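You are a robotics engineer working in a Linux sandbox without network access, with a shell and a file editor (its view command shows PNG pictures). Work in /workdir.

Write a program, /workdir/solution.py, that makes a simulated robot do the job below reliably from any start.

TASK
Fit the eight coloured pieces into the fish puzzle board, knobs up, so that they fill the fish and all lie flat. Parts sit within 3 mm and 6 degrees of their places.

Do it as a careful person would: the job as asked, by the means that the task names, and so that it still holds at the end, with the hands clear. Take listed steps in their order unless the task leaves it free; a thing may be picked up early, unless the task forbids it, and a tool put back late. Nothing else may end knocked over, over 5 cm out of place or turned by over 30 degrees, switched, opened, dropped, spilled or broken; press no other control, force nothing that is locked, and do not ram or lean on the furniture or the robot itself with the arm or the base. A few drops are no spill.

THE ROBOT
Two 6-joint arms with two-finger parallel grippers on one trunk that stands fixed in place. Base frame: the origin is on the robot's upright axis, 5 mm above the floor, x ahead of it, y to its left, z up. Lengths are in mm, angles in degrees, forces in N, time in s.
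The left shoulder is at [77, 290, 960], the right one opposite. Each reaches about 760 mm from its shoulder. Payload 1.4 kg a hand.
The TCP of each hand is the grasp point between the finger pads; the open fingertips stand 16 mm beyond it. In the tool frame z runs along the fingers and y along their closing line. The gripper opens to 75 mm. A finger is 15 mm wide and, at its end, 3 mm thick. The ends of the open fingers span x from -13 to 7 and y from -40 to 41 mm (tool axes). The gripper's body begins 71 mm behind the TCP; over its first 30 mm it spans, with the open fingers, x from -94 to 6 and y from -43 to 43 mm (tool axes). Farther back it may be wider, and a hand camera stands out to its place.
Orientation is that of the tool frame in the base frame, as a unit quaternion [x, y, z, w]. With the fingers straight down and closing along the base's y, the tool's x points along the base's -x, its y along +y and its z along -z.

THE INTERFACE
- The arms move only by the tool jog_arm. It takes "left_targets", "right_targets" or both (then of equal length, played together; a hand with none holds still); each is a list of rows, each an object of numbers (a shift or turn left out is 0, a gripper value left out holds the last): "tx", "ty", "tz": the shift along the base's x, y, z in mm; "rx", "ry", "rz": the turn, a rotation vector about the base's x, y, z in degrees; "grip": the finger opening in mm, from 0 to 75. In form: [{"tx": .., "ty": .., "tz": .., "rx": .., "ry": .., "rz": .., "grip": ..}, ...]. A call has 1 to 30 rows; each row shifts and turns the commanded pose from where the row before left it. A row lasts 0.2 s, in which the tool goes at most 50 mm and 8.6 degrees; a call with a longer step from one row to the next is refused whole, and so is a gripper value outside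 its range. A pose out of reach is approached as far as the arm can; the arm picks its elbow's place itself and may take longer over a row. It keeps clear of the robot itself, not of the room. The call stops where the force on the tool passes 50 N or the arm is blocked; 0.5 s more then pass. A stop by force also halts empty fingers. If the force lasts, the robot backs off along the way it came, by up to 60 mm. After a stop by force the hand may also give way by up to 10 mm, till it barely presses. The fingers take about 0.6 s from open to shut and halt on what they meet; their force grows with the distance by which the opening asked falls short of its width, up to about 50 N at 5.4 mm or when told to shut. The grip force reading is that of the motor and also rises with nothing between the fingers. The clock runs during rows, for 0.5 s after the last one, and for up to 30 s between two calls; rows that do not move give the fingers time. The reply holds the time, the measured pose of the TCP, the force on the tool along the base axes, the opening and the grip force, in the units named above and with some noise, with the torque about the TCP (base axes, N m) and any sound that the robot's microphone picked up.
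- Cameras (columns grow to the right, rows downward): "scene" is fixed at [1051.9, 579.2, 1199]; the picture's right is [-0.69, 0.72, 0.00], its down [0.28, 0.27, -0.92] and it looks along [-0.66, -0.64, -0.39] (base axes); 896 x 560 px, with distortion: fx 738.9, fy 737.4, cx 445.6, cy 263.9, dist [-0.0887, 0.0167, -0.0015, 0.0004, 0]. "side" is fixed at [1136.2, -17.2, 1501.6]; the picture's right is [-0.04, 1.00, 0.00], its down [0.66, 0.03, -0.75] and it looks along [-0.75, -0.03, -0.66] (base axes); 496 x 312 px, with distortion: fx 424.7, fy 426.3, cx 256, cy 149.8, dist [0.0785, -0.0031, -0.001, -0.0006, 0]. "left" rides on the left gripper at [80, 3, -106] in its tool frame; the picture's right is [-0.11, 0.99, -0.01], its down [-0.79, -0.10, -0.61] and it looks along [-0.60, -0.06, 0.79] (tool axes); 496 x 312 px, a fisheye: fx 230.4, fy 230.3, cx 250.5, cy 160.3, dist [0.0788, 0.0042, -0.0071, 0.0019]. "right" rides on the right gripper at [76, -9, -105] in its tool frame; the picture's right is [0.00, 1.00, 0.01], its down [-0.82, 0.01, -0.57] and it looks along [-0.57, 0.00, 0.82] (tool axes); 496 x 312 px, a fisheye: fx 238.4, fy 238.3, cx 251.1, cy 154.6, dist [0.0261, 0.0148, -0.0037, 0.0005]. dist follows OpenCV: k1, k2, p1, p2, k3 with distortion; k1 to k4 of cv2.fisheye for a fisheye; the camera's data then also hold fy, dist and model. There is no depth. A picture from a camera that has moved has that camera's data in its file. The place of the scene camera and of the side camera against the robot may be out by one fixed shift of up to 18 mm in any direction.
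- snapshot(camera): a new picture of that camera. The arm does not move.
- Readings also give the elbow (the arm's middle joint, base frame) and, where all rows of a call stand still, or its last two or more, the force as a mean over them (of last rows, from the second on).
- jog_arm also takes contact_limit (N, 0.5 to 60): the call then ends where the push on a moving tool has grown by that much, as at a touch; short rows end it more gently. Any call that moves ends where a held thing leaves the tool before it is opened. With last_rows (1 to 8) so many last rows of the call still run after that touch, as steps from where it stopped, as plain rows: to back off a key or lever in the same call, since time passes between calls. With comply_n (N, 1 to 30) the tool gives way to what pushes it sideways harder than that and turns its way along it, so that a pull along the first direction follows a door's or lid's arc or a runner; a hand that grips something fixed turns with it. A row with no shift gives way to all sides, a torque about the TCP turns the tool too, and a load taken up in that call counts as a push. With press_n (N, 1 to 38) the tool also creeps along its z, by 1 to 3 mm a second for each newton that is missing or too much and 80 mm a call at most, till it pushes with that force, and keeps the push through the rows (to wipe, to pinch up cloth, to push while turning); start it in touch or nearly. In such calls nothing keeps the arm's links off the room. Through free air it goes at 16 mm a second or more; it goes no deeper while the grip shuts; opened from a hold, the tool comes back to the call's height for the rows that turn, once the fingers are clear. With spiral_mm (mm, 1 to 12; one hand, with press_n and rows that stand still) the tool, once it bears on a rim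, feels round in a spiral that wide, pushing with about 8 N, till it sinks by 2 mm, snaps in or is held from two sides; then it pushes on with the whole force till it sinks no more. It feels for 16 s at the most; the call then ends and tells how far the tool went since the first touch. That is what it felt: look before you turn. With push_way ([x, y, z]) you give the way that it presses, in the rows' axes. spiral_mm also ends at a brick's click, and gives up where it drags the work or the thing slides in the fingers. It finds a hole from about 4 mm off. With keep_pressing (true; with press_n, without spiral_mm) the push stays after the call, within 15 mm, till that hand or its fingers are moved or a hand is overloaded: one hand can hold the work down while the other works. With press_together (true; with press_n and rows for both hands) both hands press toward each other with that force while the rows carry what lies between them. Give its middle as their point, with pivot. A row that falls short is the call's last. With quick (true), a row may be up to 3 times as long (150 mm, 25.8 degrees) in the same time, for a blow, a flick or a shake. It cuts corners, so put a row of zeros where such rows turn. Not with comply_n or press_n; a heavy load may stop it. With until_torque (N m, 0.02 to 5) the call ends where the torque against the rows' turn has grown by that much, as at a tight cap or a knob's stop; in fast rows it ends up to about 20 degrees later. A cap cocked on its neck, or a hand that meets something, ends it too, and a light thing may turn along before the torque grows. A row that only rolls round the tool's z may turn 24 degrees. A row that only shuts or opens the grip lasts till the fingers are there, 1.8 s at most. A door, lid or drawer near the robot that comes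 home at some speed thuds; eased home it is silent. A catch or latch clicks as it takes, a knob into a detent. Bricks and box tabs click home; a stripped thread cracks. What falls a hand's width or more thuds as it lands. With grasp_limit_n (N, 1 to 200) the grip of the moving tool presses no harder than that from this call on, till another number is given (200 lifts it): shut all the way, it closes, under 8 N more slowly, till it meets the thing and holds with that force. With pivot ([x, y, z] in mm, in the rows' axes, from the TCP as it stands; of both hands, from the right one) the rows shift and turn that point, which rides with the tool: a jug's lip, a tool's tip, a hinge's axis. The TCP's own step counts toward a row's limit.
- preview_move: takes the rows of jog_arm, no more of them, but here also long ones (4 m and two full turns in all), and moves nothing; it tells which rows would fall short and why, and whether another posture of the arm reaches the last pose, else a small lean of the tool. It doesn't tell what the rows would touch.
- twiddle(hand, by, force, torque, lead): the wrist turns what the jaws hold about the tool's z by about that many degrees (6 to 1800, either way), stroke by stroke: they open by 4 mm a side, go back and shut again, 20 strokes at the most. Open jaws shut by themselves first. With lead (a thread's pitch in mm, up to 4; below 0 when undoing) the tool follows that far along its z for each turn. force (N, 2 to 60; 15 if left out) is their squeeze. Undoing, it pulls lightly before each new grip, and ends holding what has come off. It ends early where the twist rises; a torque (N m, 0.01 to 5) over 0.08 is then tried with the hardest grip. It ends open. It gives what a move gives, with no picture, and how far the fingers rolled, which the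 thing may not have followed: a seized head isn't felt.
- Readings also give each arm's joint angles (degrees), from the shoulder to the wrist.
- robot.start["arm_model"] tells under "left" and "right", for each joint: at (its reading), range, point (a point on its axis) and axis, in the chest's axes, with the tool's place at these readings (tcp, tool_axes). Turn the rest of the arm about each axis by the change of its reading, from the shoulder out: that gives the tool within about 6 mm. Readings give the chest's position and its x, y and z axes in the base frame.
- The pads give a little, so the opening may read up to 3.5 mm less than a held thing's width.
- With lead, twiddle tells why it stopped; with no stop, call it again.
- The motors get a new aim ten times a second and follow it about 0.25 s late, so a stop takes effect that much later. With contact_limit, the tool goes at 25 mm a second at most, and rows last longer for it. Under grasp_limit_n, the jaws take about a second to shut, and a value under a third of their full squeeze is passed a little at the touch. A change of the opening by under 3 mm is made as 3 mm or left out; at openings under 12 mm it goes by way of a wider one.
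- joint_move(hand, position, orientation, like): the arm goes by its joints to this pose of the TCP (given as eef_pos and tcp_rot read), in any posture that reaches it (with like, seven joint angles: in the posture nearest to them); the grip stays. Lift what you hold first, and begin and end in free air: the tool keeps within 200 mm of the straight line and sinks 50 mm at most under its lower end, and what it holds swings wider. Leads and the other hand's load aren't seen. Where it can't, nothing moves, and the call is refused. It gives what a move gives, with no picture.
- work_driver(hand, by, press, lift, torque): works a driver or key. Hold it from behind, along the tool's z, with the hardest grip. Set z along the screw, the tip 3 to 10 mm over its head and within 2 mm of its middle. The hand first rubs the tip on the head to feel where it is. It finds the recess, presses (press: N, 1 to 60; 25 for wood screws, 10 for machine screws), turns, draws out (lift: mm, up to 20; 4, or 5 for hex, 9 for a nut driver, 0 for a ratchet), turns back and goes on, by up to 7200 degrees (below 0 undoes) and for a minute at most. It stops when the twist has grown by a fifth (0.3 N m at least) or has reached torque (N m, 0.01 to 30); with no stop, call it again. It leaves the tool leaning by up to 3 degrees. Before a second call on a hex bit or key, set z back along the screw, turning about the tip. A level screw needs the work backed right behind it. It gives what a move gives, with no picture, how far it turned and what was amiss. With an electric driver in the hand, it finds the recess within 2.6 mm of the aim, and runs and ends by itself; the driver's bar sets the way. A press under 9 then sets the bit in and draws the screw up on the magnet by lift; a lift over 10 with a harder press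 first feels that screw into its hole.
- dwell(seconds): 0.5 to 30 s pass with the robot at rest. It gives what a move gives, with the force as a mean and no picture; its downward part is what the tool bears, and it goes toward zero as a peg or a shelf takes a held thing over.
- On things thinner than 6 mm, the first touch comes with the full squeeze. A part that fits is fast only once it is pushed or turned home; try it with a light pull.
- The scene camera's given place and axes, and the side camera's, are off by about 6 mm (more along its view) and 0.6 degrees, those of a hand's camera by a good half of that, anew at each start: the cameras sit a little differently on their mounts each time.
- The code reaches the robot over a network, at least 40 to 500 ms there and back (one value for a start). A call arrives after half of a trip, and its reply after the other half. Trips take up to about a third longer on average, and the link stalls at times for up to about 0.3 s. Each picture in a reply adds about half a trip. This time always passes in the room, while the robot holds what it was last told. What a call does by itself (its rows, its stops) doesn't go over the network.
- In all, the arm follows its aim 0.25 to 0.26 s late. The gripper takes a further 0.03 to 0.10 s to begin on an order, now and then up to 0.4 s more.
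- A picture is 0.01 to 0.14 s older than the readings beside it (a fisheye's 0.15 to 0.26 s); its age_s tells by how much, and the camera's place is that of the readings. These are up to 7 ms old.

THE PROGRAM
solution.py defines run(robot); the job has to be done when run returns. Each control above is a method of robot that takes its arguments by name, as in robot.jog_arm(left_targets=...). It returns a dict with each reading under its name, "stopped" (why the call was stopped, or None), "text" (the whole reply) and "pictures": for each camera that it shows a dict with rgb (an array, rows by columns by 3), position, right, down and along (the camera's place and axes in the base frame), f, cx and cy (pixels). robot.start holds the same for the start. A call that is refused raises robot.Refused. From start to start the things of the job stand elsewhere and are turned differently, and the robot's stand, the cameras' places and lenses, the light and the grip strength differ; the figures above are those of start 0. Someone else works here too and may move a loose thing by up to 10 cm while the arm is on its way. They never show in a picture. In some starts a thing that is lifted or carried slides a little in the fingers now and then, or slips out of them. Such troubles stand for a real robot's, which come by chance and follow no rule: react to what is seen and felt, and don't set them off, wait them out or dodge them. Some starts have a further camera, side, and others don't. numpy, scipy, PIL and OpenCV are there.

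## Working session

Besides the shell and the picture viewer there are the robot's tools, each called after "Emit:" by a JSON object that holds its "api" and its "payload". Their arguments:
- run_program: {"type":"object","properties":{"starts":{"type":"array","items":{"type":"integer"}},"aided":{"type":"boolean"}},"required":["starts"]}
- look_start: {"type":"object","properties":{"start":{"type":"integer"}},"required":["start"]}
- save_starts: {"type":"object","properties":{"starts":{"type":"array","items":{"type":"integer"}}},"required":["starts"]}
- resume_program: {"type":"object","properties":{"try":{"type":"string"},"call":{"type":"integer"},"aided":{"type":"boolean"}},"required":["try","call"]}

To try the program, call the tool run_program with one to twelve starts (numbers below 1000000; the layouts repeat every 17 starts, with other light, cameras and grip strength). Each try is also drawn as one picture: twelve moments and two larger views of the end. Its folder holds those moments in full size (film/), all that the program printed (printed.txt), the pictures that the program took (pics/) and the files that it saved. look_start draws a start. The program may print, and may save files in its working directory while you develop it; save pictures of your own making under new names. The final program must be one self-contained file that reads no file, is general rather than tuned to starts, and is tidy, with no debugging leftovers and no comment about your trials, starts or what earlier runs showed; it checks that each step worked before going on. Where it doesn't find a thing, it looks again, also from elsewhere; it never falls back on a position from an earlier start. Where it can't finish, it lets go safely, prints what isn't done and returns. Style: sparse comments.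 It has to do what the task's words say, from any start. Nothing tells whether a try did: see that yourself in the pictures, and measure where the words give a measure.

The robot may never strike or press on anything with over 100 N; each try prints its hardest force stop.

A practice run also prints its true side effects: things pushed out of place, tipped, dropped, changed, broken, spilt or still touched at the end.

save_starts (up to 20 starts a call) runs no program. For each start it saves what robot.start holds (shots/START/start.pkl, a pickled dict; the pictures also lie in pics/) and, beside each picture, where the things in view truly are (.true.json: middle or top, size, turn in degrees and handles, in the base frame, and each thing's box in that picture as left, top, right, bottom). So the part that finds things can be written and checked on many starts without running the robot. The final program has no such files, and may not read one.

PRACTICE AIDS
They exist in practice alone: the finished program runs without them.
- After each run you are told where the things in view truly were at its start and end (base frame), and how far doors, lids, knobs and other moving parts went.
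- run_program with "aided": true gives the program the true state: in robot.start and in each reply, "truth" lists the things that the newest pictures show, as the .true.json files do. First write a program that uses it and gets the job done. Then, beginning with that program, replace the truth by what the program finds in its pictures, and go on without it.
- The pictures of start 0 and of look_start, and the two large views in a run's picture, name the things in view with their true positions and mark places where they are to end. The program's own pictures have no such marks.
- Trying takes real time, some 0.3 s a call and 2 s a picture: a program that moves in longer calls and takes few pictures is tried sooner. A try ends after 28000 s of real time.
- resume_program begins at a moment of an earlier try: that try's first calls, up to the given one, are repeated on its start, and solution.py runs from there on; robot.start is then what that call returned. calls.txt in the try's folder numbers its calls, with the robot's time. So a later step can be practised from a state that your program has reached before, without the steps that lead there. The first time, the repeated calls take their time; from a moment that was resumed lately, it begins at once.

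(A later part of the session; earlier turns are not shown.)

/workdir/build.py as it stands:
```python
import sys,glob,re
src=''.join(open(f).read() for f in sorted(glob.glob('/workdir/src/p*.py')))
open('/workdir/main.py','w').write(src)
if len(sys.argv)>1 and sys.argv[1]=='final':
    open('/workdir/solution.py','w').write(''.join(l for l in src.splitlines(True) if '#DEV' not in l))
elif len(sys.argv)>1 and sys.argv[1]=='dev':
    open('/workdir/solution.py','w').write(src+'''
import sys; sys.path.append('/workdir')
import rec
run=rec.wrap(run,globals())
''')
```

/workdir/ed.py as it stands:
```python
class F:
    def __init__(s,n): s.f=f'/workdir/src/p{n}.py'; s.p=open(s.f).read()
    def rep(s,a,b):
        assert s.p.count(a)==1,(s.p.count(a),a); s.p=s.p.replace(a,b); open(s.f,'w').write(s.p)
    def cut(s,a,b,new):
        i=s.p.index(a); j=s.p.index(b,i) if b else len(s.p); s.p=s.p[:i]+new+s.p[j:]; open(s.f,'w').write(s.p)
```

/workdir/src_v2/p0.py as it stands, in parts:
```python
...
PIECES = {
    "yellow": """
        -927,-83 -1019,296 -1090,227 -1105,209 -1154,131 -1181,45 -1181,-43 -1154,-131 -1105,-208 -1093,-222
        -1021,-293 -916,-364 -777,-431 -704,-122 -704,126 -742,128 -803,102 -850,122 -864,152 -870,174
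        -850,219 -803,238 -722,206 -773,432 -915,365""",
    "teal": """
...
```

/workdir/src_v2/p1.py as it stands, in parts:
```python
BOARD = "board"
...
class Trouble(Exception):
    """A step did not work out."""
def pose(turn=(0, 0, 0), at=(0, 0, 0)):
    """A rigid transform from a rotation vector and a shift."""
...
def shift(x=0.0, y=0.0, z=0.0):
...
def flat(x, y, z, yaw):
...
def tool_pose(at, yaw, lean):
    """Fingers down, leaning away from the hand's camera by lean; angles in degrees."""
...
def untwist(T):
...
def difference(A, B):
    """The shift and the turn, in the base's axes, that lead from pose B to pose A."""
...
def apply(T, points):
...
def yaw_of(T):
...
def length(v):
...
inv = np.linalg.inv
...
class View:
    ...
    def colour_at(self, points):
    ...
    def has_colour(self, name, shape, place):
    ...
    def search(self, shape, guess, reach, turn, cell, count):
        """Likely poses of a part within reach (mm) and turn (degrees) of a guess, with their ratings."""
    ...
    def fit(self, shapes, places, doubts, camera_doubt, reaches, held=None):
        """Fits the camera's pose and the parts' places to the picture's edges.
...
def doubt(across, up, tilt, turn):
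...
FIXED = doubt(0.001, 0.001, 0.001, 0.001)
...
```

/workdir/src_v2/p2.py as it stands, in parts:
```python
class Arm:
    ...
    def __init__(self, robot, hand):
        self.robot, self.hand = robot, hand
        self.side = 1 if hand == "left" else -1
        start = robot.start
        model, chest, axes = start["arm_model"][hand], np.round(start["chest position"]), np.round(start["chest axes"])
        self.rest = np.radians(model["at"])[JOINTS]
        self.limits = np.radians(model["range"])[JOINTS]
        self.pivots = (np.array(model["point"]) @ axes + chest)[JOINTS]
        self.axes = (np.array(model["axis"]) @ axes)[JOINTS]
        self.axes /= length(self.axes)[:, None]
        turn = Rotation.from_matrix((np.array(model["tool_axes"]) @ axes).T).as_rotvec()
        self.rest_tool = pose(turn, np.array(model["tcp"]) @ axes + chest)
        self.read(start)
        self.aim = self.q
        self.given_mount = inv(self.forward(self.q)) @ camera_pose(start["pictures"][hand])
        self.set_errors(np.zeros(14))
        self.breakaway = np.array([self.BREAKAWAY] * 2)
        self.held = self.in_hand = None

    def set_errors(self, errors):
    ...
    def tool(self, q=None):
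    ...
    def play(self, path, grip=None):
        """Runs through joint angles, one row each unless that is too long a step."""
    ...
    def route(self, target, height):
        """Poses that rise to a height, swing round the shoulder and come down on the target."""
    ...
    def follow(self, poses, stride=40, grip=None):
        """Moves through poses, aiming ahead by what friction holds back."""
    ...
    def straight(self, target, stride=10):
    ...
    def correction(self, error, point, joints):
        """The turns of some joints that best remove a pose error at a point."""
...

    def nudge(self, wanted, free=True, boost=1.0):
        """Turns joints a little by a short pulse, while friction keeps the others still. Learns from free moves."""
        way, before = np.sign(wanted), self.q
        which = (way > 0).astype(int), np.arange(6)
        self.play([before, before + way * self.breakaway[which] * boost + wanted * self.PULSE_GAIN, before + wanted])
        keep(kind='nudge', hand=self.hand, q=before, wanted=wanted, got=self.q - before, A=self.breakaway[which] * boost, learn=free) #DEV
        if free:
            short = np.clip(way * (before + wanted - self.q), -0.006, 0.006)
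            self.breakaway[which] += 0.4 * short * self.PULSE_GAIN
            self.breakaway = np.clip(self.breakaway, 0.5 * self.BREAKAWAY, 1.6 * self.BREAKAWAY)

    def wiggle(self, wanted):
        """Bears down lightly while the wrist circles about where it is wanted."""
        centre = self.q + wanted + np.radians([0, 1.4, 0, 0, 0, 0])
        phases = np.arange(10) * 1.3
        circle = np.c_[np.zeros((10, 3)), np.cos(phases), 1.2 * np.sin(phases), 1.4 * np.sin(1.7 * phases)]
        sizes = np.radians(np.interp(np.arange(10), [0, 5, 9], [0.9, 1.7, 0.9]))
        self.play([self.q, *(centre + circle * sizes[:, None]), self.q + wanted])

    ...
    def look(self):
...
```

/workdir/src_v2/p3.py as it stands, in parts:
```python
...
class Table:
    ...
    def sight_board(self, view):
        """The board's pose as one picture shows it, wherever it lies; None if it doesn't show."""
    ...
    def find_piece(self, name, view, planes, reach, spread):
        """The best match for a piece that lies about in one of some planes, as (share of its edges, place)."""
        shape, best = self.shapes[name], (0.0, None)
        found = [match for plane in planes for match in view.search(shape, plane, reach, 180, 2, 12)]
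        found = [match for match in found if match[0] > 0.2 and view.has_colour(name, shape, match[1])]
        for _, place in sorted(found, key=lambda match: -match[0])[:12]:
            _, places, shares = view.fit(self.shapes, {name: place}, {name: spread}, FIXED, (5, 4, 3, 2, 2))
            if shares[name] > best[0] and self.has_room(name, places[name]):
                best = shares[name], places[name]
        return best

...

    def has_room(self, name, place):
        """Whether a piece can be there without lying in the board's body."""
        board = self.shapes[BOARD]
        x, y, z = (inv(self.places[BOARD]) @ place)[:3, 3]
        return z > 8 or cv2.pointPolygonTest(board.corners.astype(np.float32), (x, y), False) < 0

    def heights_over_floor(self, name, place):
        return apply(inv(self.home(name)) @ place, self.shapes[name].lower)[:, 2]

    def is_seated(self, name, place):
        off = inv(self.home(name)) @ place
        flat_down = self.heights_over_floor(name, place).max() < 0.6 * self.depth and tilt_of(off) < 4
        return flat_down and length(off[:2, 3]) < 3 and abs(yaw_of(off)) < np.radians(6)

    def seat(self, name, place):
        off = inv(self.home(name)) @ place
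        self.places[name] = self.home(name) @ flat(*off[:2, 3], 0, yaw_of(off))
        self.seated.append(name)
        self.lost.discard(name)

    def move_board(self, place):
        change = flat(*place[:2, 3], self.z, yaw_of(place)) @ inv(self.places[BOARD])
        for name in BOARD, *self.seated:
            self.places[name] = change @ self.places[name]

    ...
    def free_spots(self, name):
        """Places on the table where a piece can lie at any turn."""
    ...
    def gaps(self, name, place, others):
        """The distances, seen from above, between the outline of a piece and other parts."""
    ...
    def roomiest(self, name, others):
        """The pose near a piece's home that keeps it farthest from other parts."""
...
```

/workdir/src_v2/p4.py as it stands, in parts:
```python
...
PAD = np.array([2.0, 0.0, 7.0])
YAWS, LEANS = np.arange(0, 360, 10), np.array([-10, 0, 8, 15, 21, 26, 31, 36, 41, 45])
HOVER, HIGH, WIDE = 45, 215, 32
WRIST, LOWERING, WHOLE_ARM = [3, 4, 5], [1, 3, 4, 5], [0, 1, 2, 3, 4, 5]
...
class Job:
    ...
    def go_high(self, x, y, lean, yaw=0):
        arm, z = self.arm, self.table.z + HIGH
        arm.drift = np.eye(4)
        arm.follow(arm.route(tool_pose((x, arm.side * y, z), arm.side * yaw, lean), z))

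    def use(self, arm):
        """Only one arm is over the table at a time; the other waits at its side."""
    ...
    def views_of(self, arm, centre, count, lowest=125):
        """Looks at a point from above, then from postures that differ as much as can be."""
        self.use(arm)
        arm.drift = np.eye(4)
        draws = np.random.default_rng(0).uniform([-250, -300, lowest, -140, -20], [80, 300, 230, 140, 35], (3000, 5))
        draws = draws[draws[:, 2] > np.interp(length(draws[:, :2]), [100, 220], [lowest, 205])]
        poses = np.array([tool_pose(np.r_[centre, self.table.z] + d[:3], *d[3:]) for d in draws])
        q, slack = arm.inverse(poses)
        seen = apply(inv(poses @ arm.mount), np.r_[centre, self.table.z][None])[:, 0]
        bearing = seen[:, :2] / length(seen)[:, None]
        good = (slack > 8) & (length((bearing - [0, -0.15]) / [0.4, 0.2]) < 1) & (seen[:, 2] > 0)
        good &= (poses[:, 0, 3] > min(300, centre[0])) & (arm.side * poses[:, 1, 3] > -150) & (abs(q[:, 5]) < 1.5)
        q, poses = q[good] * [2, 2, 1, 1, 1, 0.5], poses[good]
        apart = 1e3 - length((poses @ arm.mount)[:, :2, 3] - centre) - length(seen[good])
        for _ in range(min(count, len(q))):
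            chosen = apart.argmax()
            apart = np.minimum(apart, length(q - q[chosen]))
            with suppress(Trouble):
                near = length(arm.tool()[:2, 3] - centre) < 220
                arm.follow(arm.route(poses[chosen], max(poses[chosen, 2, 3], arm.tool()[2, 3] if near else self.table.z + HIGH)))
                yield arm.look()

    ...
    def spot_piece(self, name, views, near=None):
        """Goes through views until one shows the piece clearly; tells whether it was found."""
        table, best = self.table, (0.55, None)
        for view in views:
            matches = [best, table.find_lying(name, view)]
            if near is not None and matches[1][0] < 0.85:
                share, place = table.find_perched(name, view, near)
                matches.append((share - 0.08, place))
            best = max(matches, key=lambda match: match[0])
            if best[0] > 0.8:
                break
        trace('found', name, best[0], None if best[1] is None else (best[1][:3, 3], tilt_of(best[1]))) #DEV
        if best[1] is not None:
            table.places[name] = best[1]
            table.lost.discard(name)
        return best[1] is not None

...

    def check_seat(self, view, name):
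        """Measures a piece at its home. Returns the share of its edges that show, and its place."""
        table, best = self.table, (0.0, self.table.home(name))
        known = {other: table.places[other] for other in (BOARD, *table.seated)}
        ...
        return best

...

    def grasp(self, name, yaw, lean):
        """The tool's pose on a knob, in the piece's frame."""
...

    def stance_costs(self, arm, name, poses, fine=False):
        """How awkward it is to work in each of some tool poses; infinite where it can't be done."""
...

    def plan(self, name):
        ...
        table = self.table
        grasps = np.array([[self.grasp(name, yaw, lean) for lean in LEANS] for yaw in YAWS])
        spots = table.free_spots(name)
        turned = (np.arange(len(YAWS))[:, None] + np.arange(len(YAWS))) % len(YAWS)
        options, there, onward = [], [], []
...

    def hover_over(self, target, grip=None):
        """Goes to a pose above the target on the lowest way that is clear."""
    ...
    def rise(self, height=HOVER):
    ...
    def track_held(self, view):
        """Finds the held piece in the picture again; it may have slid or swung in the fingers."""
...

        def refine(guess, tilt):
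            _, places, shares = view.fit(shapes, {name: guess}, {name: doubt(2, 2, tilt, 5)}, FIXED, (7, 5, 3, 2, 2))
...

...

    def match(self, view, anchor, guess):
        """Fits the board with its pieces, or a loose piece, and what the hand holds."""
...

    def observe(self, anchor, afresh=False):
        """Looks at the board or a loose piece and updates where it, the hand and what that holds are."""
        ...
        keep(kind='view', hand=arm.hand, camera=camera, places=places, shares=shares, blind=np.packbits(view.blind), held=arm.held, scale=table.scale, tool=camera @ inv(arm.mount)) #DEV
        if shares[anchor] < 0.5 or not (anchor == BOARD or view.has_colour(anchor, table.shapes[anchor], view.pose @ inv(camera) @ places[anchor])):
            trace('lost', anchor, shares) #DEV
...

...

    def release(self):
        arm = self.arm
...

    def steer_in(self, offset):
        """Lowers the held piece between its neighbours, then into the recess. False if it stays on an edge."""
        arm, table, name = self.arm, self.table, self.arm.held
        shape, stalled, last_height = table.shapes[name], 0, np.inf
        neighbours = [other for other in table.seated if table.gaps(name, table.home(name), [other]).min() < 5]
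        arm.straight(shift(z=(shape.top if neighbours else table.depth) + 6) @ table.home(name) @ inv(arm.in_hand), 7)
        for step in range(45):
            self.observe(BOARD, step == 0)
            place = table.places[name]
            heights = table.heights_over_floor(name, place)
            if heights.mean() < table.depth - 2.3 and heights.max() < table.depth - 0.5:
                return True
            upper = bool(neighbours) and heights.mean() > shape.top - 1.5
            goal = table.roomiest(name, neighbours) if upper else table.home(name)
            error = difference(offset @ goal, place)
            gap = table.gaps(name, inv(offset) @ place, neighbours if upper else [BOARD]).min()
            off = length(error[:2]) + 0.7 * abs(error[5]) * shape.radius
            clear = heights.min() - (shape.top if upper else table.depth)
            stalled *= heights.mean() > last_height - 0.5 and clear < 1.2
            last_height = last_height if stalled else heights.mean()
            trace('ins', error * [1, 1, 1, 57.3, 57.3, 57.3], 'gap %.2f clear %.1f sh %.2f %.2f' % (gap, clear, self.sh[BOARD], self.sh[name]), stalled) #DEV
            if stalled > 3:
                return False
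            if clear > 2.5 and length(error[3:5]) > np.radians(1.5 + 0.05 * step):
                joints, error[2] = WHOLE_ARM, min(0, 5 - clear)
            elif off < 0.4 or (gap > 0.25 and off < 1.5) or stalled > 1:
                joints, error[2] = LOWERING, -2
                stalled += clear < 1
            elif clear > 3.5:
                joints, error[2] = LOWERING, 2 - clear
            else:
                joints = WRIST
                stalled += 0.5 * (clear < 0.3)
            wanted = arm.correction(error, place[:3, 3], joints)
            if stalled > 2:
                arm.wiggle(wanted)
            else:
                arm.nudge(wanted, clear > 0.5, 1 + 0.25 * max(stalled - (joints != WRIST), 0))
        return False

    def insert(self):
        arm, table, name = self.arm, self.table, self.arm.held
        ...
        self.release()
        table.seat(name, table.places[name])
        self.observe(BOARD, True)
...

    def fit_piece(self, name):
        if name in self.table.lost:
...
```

View /workdir/my/b.png

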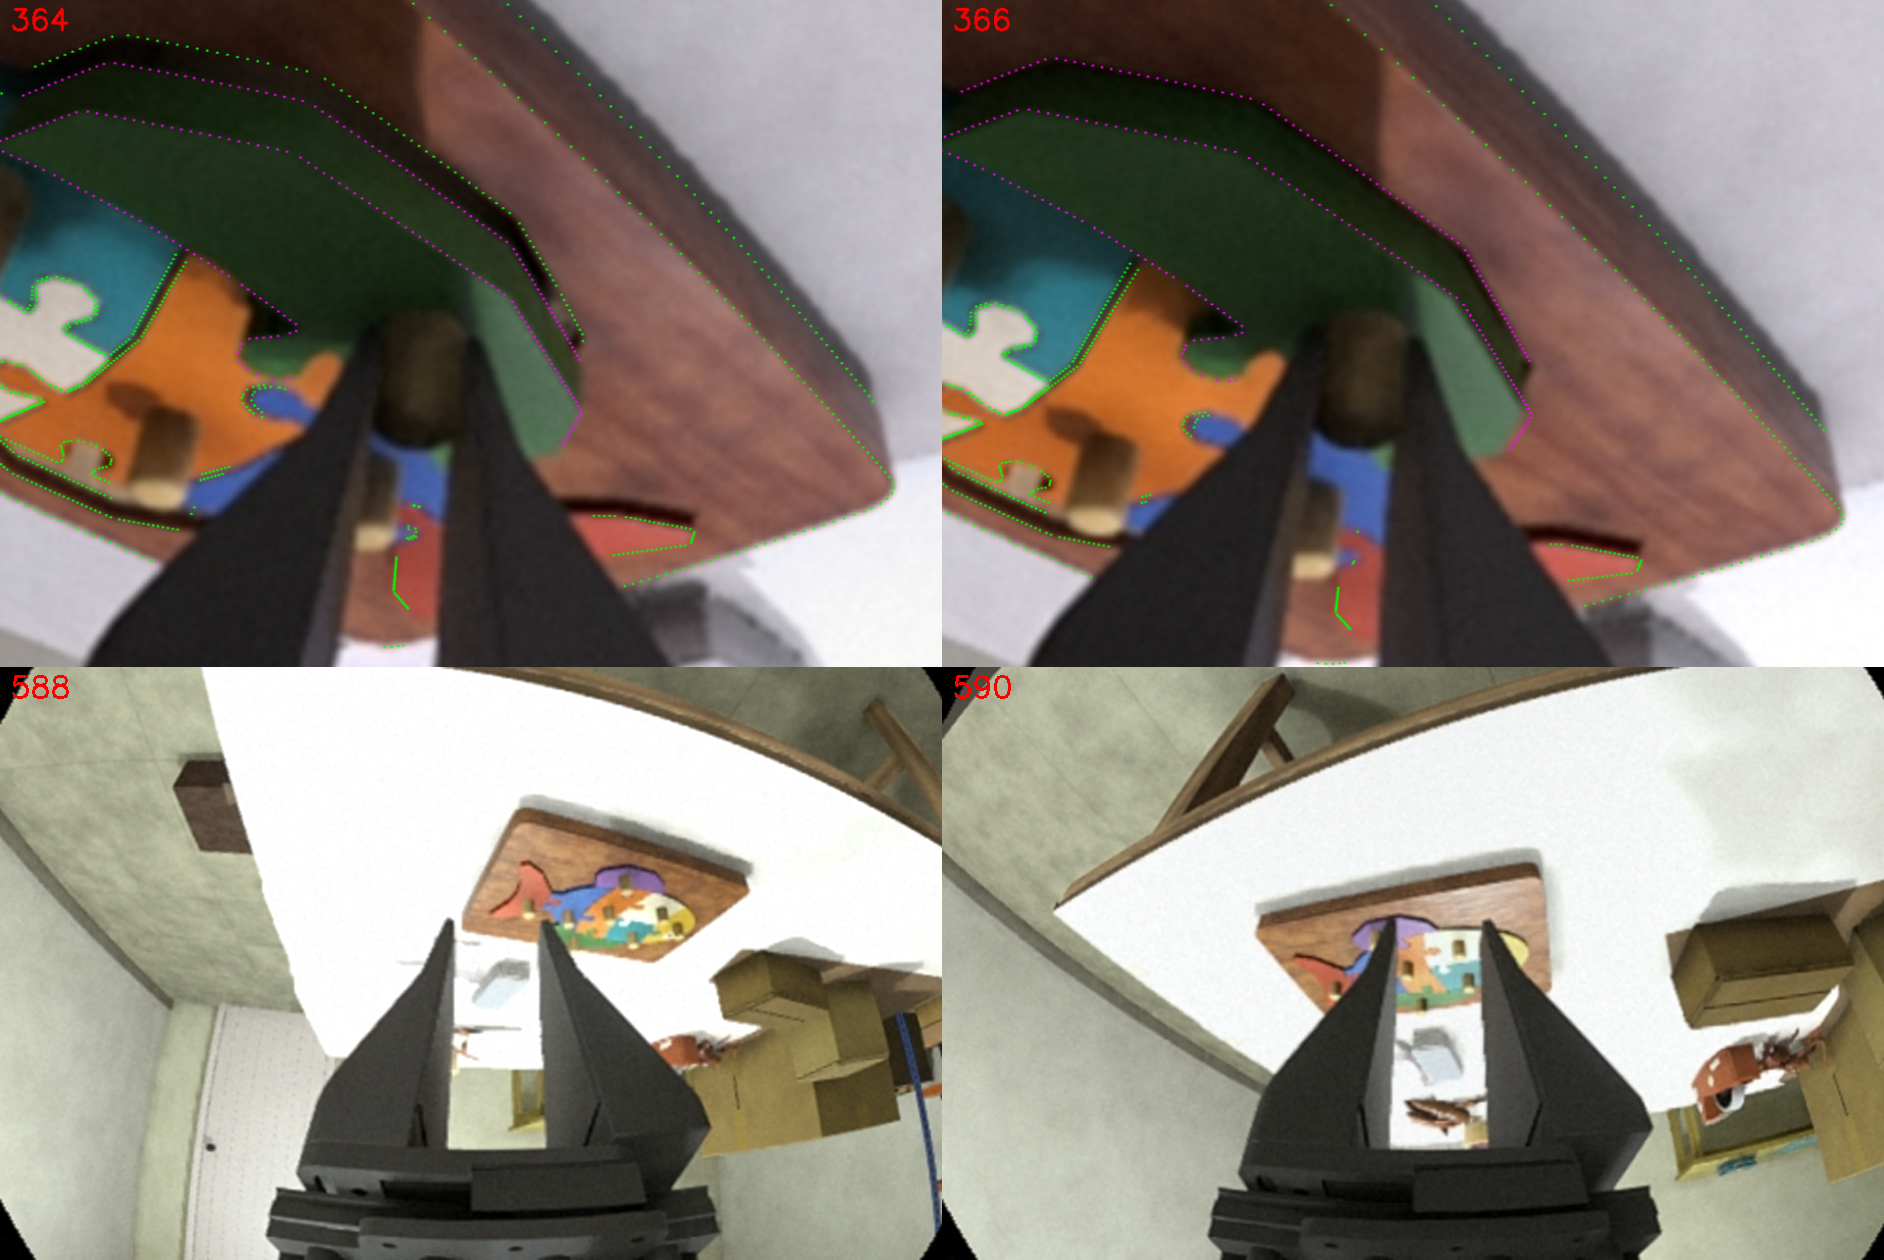

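View /workdir/my/c.png

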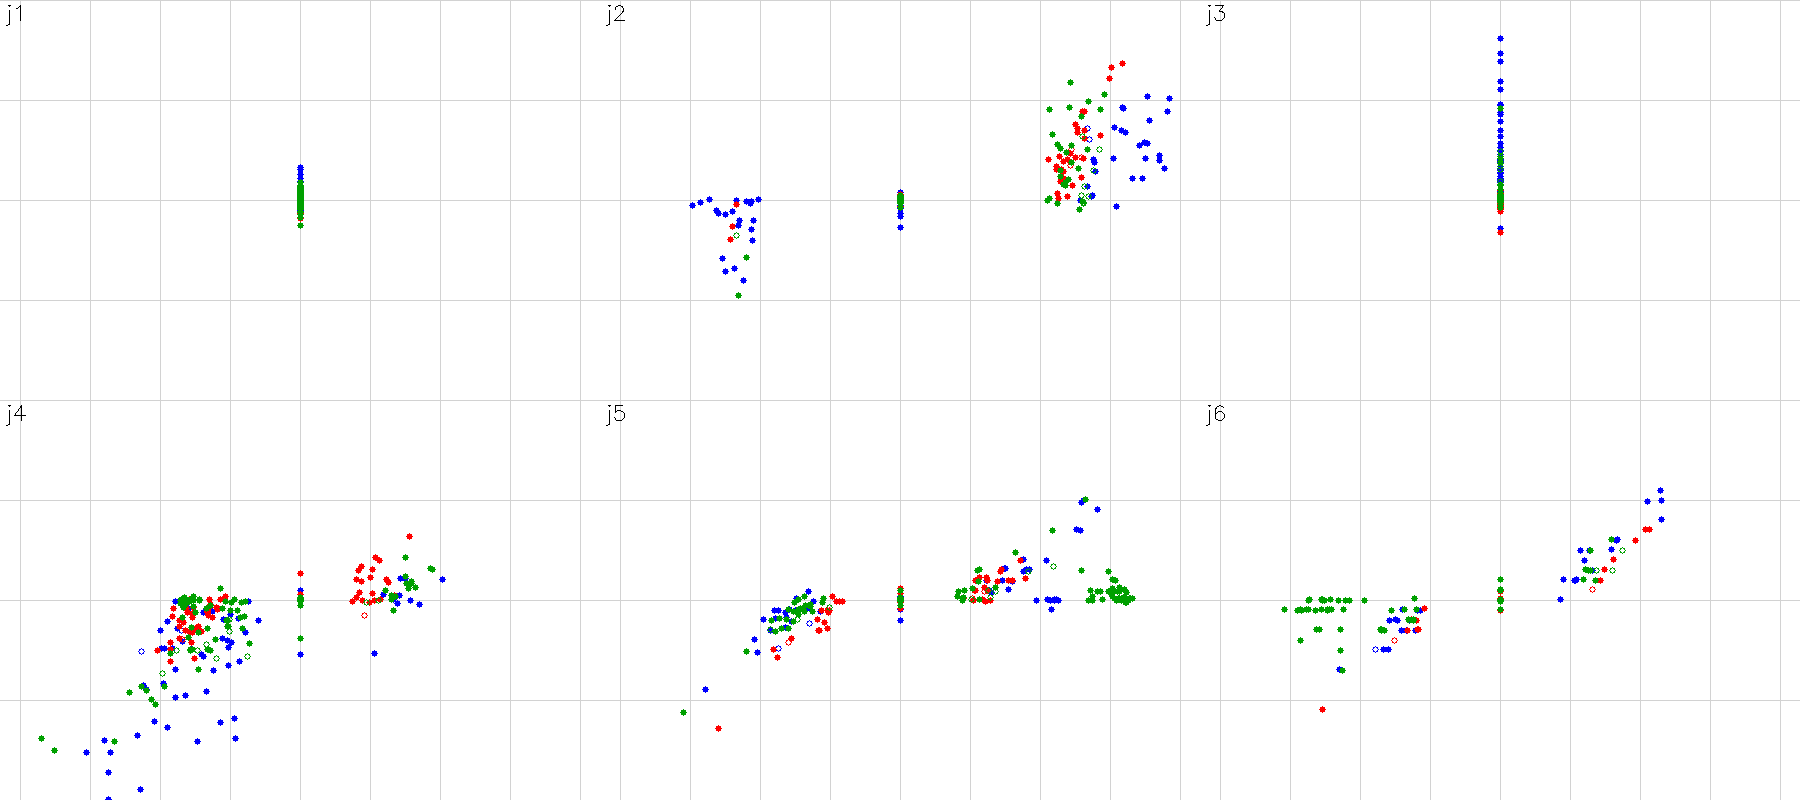

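```bash
cd /workdir && python - <<'EOF'
from ed import F
f=F(2)
f.cut('    def nudge(','    def wiggle(','''    def nudge(self, wanted, free=True, boost=1.0, relief=0.0):
        """Turns joints a little by a short pulse, while friction keeps the others still. Learns from free moves.

        Relief (degrees) makes the shoulder pull upward meanwhile, so that the tool doesn't drag.
        """
        way, before = np.sign(wanted), self.q
        which = (way > 0).astype(int), np.arange(6)
        rest = before + [0, -np.radians(relief), self.elbow_trim, 0, 0, 0]
        self.play([rest, rest + way * self.breakaway[which] * boost + wanted * self.PULSE_GAIN, rest + wanted])
        keep(kind='nudge', hand=self.hand, q=before, wanted=wanted, got=self.q - before, A=self.breakaway[which] * boost, learn=free, trim=self.elbow_trim, relief=relief) #DEV
        if free:
            short = np.clip(before + wanted - self.q, -0.006, 0.006)
            self.breakaway[which] += 0.4 * way * short * self.PULSE_GAIN
            self.breakaway = np.clip(self.breakaway, 0.5 * self.BREAKAWAY, 1.6 * self.BREAKAWAY)
            self.elbow_trim = np.clip(self.elbow_trim + 0.4 * short[2], -0.015, 0.01)

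''')
f.rep('''        self.held = self.in_hand = None
''','''        self.elbow_trim = np.radians(-0.25)
        self.held = self.in_hand = None
''')
f.rep("np.radians([0, 1.4, 0, 0, 0, 0])","[0, np.radians(1.3), self.elbow_trim, 0, 0, 0]")

f=F(3)
f.cut('    def has_room(','    def heights_over_floor(','''    def has_room(self, place):
        """Whether a piece can be there: on the table before the robot, and not within the board's body."""
        x, y, z = (inv(self.places[BOARD]) @ place)[:3, 3]
        beside = cv2.pointPolygonTest(self.shapes[BOARD].corners.astype(np.float32), (x, y), False) < 0
        return 150 < place[0, 3] < 780 and abs(place[1, 3]) < 700 and z > (-8 if beside else 8)

''')
f.rep('self.has_room(name, places[name])','self.has_room(places[name])')
f.cut('    def is_seated(','    def seat(','''    def judge_seat(self, name, view):
        """Whether a piece lies flat in its place, or None if the picture doesn't tell."""
        shape, home, best = self.shapes[name], self.home(name), (0.0, None)
        if view.colour_at(apply(home, shape.face)) is None:
            return None
        if not view.has_colour(name, shape, home):
            trace('seat', name, 'colour', view.colour_at(apply(home, shape.face)), view.colour_at(apply(home, shape.knob))) #DEV
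            return False
        known = {other: self.places[other] for other in (BOARD, *self.seated)}
        doubts = {**dict.fromkeys(known, doubt(0.5, 0.001, 0.001, 0.7)), BOARD: FIXED, name: doubt(1.5, 1.5, 2, 2)}
        for guess, reaches in (home, (3, 2, 2, 2)), (shift(z=4) @ home, (5, 4, 3, 2, 2)):
            _, places, shares = view.fit(self.shapes, {**known, name: guess}, doubts, doubt(1, 1, 0.2, 0.2), reaches)
            if shares[name] > max(best[0] + 0.05, 0.6):
                best = shares[name], places[name]
        if best[1] is None:
            trace('seat', name, 'unclear') #DEV
            return None
        off, highest = inv(home) @ best[1], self.heights_over_floor(name, best[1]).max()
        trace('seat', name, best[0], untwist(off) * [1, 1, 1, 57.3, 57.3, 57.3], highest) #DEV
        excess = max(length(off[:2, 3]) / 3, abs(yaw_of(off)) / np.radians(6), highest / (0.5 * self.depth))
        return True if excess < 1 else False if excess > 1.4 else None

''')

f=F(4)
f.rep('''arm.side * yaw, lean), z))''','''arm.side * yaw, lean), z), grip=None if arm.held else 75)''')
f.rep('''                near = length(arm.tool()[:2, 3] - centre) < 220
                arm.follow(arm.route(poses[chosen], max(poses[chosen, 2, 3], arm.tool()[2, 3] if near else self.table.z + HIGH)))
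''','''                height = arm.tool()[2, 3] if length(arm.tool()[:2, 3] - centre) < 220 else self.table.z + HIGH
                arm.follow(arm.route(poses[chosen], max(poses[chosen, 2, 3], height)), grip=None if arm.held else 75)
''')
f.rep("table, best = self.table, (0.55, None)","table, best = self.table, (0.5 if name == \"white\" else 0.68, None)")
f.cut('    def check_seat(','    def grasp(','''    def find_board(self):
        """Looks down on the board, which may have been moved. Returns the view, aligned with it."""
        table, centre = self.table, self.table.places[BOARD][:2, 3]
        for view in self.views_of(self.arm if self.arm.held else self.arms[int(centre[1] < 0)], centre, 6):
            place = table.sight_board(view)
            if place is not None:
                table.move_board(place)
                view.pose = table.places[BOARD] @ inv(place) @ view.pose
                return view
        raise Trouble("the board is not to be seen")

    def look_closely(self, name):
        """Judges a piece's seat from near by, from other sides as long as it is unclear."""
        table, verdict = self.table, None
        poses = shift(z=20) @ table.home(name) @ self.grasps(name)
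        costs = np.array([self.stance_costs(arm, name, poses) + (LEANS / 14) ** 2 for arm in self.arms])
        for _ in range(3):
            hand, yaw, lean = np.unravel_index(costs.argmin(), costs.shape)
            if verdict is None and costs.min() < np.inf:
                costs[hand, np.cos(np.radians(YAWS - YAWS[yaw])) > 0.8] = np.inf
                with suppress(Trouble):
                    self.use(self.arms[hand])
                    self.hover_over(poses[yaw, lean], 75)
                    verdict = table.judge_seat(name, self.observe(BOARD, True))
        return verdict

    def inspect(self):
        """Sees which pieces truly sit in the board."""
        table, view = self.table, self.find_board()
        verdicts = {name: table.judge_seat(name, view) for name in PIECES if name in (*table.seated, *table.lost)}
        for name, verdict in verdicts.items():
            if verdict != (name in table.seated):
                table.note_seat(name, self.look_closely(name))

''')
f.cut('    def grasp(','    def stance_costs(','''    def grasps(self, name):
        """The tool's poses on a knob for all yaws and leans, in the piece's frame."""
        poses = np.array([[tool_pose((0, 0, 0), yaw, lean) for lean in LEANS] for yaw in YAWS])
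        points = apply(poses, np.array([PAD, (5.5, 0, 16), (-9, 0, 16)]))
        poses[..., :2, 3] = -points[..., 0, :2]
        poses[..., 2, 3] = self.table.shapes[name].top + 2.5 - points[..., 2].min(-1)
        return poses

''')
f.rep('''        grasps = np.array([[self.grasp(name, yaw, lean) for lean in LEANS] for yaw in YAWS])
        spots = table.free_spots(name)
''','''        grasps, spots = self.grasps(name), table.free_spots(name)
''')
f.cut('        def refine(guess, tilt):','    def match(','''        def refine(guess, slide, tilt):
            _, places, shares = view.fit(shapes, {name: guess}, {name: doubt(slide, slide, tilt, 3 * slide)}, FIXED,
                                         (7, 5, 3, 2, 2) if slide > 1 else (3, 2, 2))
            return shares[name] - 0.04 * slide - 0.015 * tilt, places[name]

        expected = arm.tool() @ arm.in_hand #DEV
        matches = [refine(arm.tool() @ arm.in_hand, 0.2, 0.2)]
        for swing, tilt in (0, 0.25), (0, 4), (15, 4), (-15, 4), (30, 4), (-30, 4):
            swung = arm.tool() @ shift(*PAD) @ pose((0, np.radians(swing), 0)) @ shift(*-PAD) @ arm.in_hand
            guesses = [swung] + [place for _, place in view.search(shapes[name], swung, 10, 30, 1, 3)]
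            matches += [refine(guess, 2, tilt) for guess in guesses]
            share, place = max(matches, key=lambda match: match[0])
            if share > 0.7:
                break
        trace('held', name, round(share, 2), np.argmax([m[0] for m in matches]), untwist(inv(expected) @ place) * [1, 1, 1, 57.3, 57.3, 57.3], arm.opening) #DEV
        if share > 0.4:
            arm.in_hand = inv(arm.tool()) @ place

''')
f.cut('''        if shares[anchor] < 0.5 or''','    def release(','''        correction, view.pose = camera @ inv(view.pose), camera
        if shares[anchor] < 0.5 or not (anchor == BOARD or view.has_colour(anchor, table.shapes[anchor], places[anchor])):
            trace('lost', anchor, shares) #DEV
            raise Trouble(f"lost sight of the {anchor}" + " piece" * (anchor != BOARD))
        self.clearest = {name: max(share, 0 if afresh else self.clearest[name] - 0.02) for name, share in shares.items()}
        arm.drift = correction @ arm.drift
        table.places.update(places)
        if arm.held:
            arm.in_hand = inv(arm.tool()) @ places[arm.held]
        self.sh = shares #DEV
        return view

    def pick(self, name, grasp):
        arm, table = self.arm, self.table
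        self.hover_over(table.places[name] @ grasp, WIDE)
        self.observe(name, True)
        arm.straight(shift(z=2) @ table.places[name] @ grasp)
        for step in range(12):
            self.observe(name, step == 0)
            error = difference(table.places[name] @ grasp @ shift(*PAD), arm.tool() @ shift(*PAD))
            closing = arm.tool()[:3, 1]
            across, between = np.cross(closing, error[:3])[2], closing @ error[:3]
            trace('pick', error * [1, 1, 1, 57.3, 57.3, 57.3], round(self.sh[name], 2), arm.drift[2] @ arm.tool()[:, 3] - arm.tool()[2, 3]) #DEV
            if max(abs(across), abs(between) / 1.5, -error[2]) < 1.3 + 0.15 * step:
                break
            low = error[2] > 1.5
            wanted = arm.correction(error, arm.tool()[:3, 3], LOWERING if error[2] < -1.3 else WRIST)
            arm.nudge(wanted, not low, relief=low * (1 + 0.1 * step))
        else:
            raise Trouble(f"could not bring the fingers to the {name} knob")
        arm.play([arm.q], 0)
        arm.held, arm.in_hand = name, inv(arm.tool()) @ shift(*-closing * between) @ table.places[name]
        self.track_held(arm.look())
        self.rise()

''')
f.cut('    def steer_in(','    def insert(','''    def steer_in(self, offset):
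        """Lowers the held piece between its neighbours, then into the recess. False if it stays on an edge."""
        arm, table, name = self.arm, self.table, self.arm.held
        shape, lowest, presses, drags, last_off = table.shapes[name], np.inf, 0, 0, np.inf
        neighbours = [other for other in table.seated if table.gaps(name, table.home(name), [other]).min() < 5]
        arm.straight(shift(z=(shape.top if neighbours else table.depth) + 5) @ table.home(name) @ inv(arm.in_hand), 7)
        for step in range(36):
            self.observe(BOARD, step == 0)
            place = table.places[name]
            heights = table.heights_over_floor(name, place)
            if heights.mean() < table.depth - 2.3 and heights.max() < table.depth - 0.5:
                return True
            upper = bool(neighbours) and heights.mean() > shape.top - 1.5
            error = difference(offset @ (table.roomiest(name, neighbours) if upper else table.home(name)), place)
            gap = table.gaps(name, inv(offset) @ place, neighbours if upper else [BOARD]).min()
            off = length(error[:2]) + 0.7 * abs(error[5]) * shape.radius
            clear = heights.min() - (shape.top if upper else table.depth)
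            if heights.mean() < lowest - 0.6:
                lowest, presses = heights.mean(), 0
            drags, last_off = (drags + 1) * (abs(off - last_off) < 0.25 * off), np.inf
            trace('ins', error * [1, 1, 1, 57.3, 57.3, 57.3], 'gap %.2f clear %.1f sh %.2f %.2f' % (gap, clear, self.sh[BOARD], self.sh[name]), presses, drags) #DEV

            def turns(joints, sink=0.0):
                return arm.correction(np.r_[error[:2], -sink, error[3:]], place[:3, 3], joints)

            if presses > 3 or drags > 4:
                return False
            if clear > 2.5 and length(error[3:5]) > np.radians(1.5 + 0.1 * step):
                arm.nudge(turns(WHOLE_ARM, max(0, clear - 5)))
            elif off < 0.4 or (gap > 0.25 and off < 1.5):
                presses += clear < 1
                if presses > 2:
                    arm.wiggle(turns(LOWERING, presses))
                else:
                    arm.nudge(turns(LOWERING, max(2, 0.6 * clear)), clear > 1, [1, 1 + 0.2 * (presses > 1), 1, 1, 1, 1])
            elif clear > 3.5:
                arm.nudge(turns(LOWERING, 0.75 * (clear - 2)))
            else:
                touching, last_off = clear < 0.8 or drags > 1, off
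                arm.nudge(turns(WRIST), not touching, 1 + 0.15 * drags, touching * (1 + 0.2 * drags))
        return False

''')
f.cut('''        table.seat(name, table.places[name])''','    def fit_piece(','''        table.note_seat(name, True)
        if not table.judge_seat(name, self.observe(BOARD, True)):
            table.note_seat(name, self.look_closely(name))

''')
f=F(3)
f.cut('    def seat(','    def move_board(','''    def note_seat(self, name, verdict):
        if verdict and name not in self.seated:
            off = np.eye(4) if name in self.lost else inv(self.home(name)) @ self.places[name]
            self.places[name] = self.home(name) @ flat(*off[:2, 3], 0, yaw_of(off))
            self.seated.append(name)
        elif verdict is False and name in self.seated:
            self.seated.remove(name)
            self.lost.add(name)
        self.lost -= set(self.seated)

''')
EOF
python build.py dev && timeout 550 python smoke.py 018_start1 20 2>&1 | tail -5 | cut -c1-200
```

```text
Trying again: the yellow piece is not in the hand.
dummy from 66
Giving up: end.
Not in the board: yellow, teal, white, orange, blue, red, green, purple.
```

```bash
cd /workdir && ls && wc -l src/*.py
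```

```text
__pycache__
asm.pkl
ba.py
ba2.pkl
ba_asm.py
ba_init.py
ba_lib.py
ba_show.py
ba_split.py
build.py
cal.pkl
cam.py
dev.py
ed.py
init_model.py
kfit.py
kin.py
main.py
mk_outline.py
model0.pkl
my
nud.py
outline_board.txt
outline_pieces.txt
outline_recess.txt
pics
rec.py
rep.py
res.pkl
runs
shots
show.py
smoke.py
solution.py
src
src_v1
src_v2
start0
sum.py
t1.py
t10.py
t11.py
t2.py
t3.py
t4.py
t5.py
t6.py
t7.py
t8.py
t9.py
tr.sh
   57 src/p0.py
  343 src/p1.py
  215 src/p2.py
  232 src/p3.py
  461 src/p4.py
 1308 total
```

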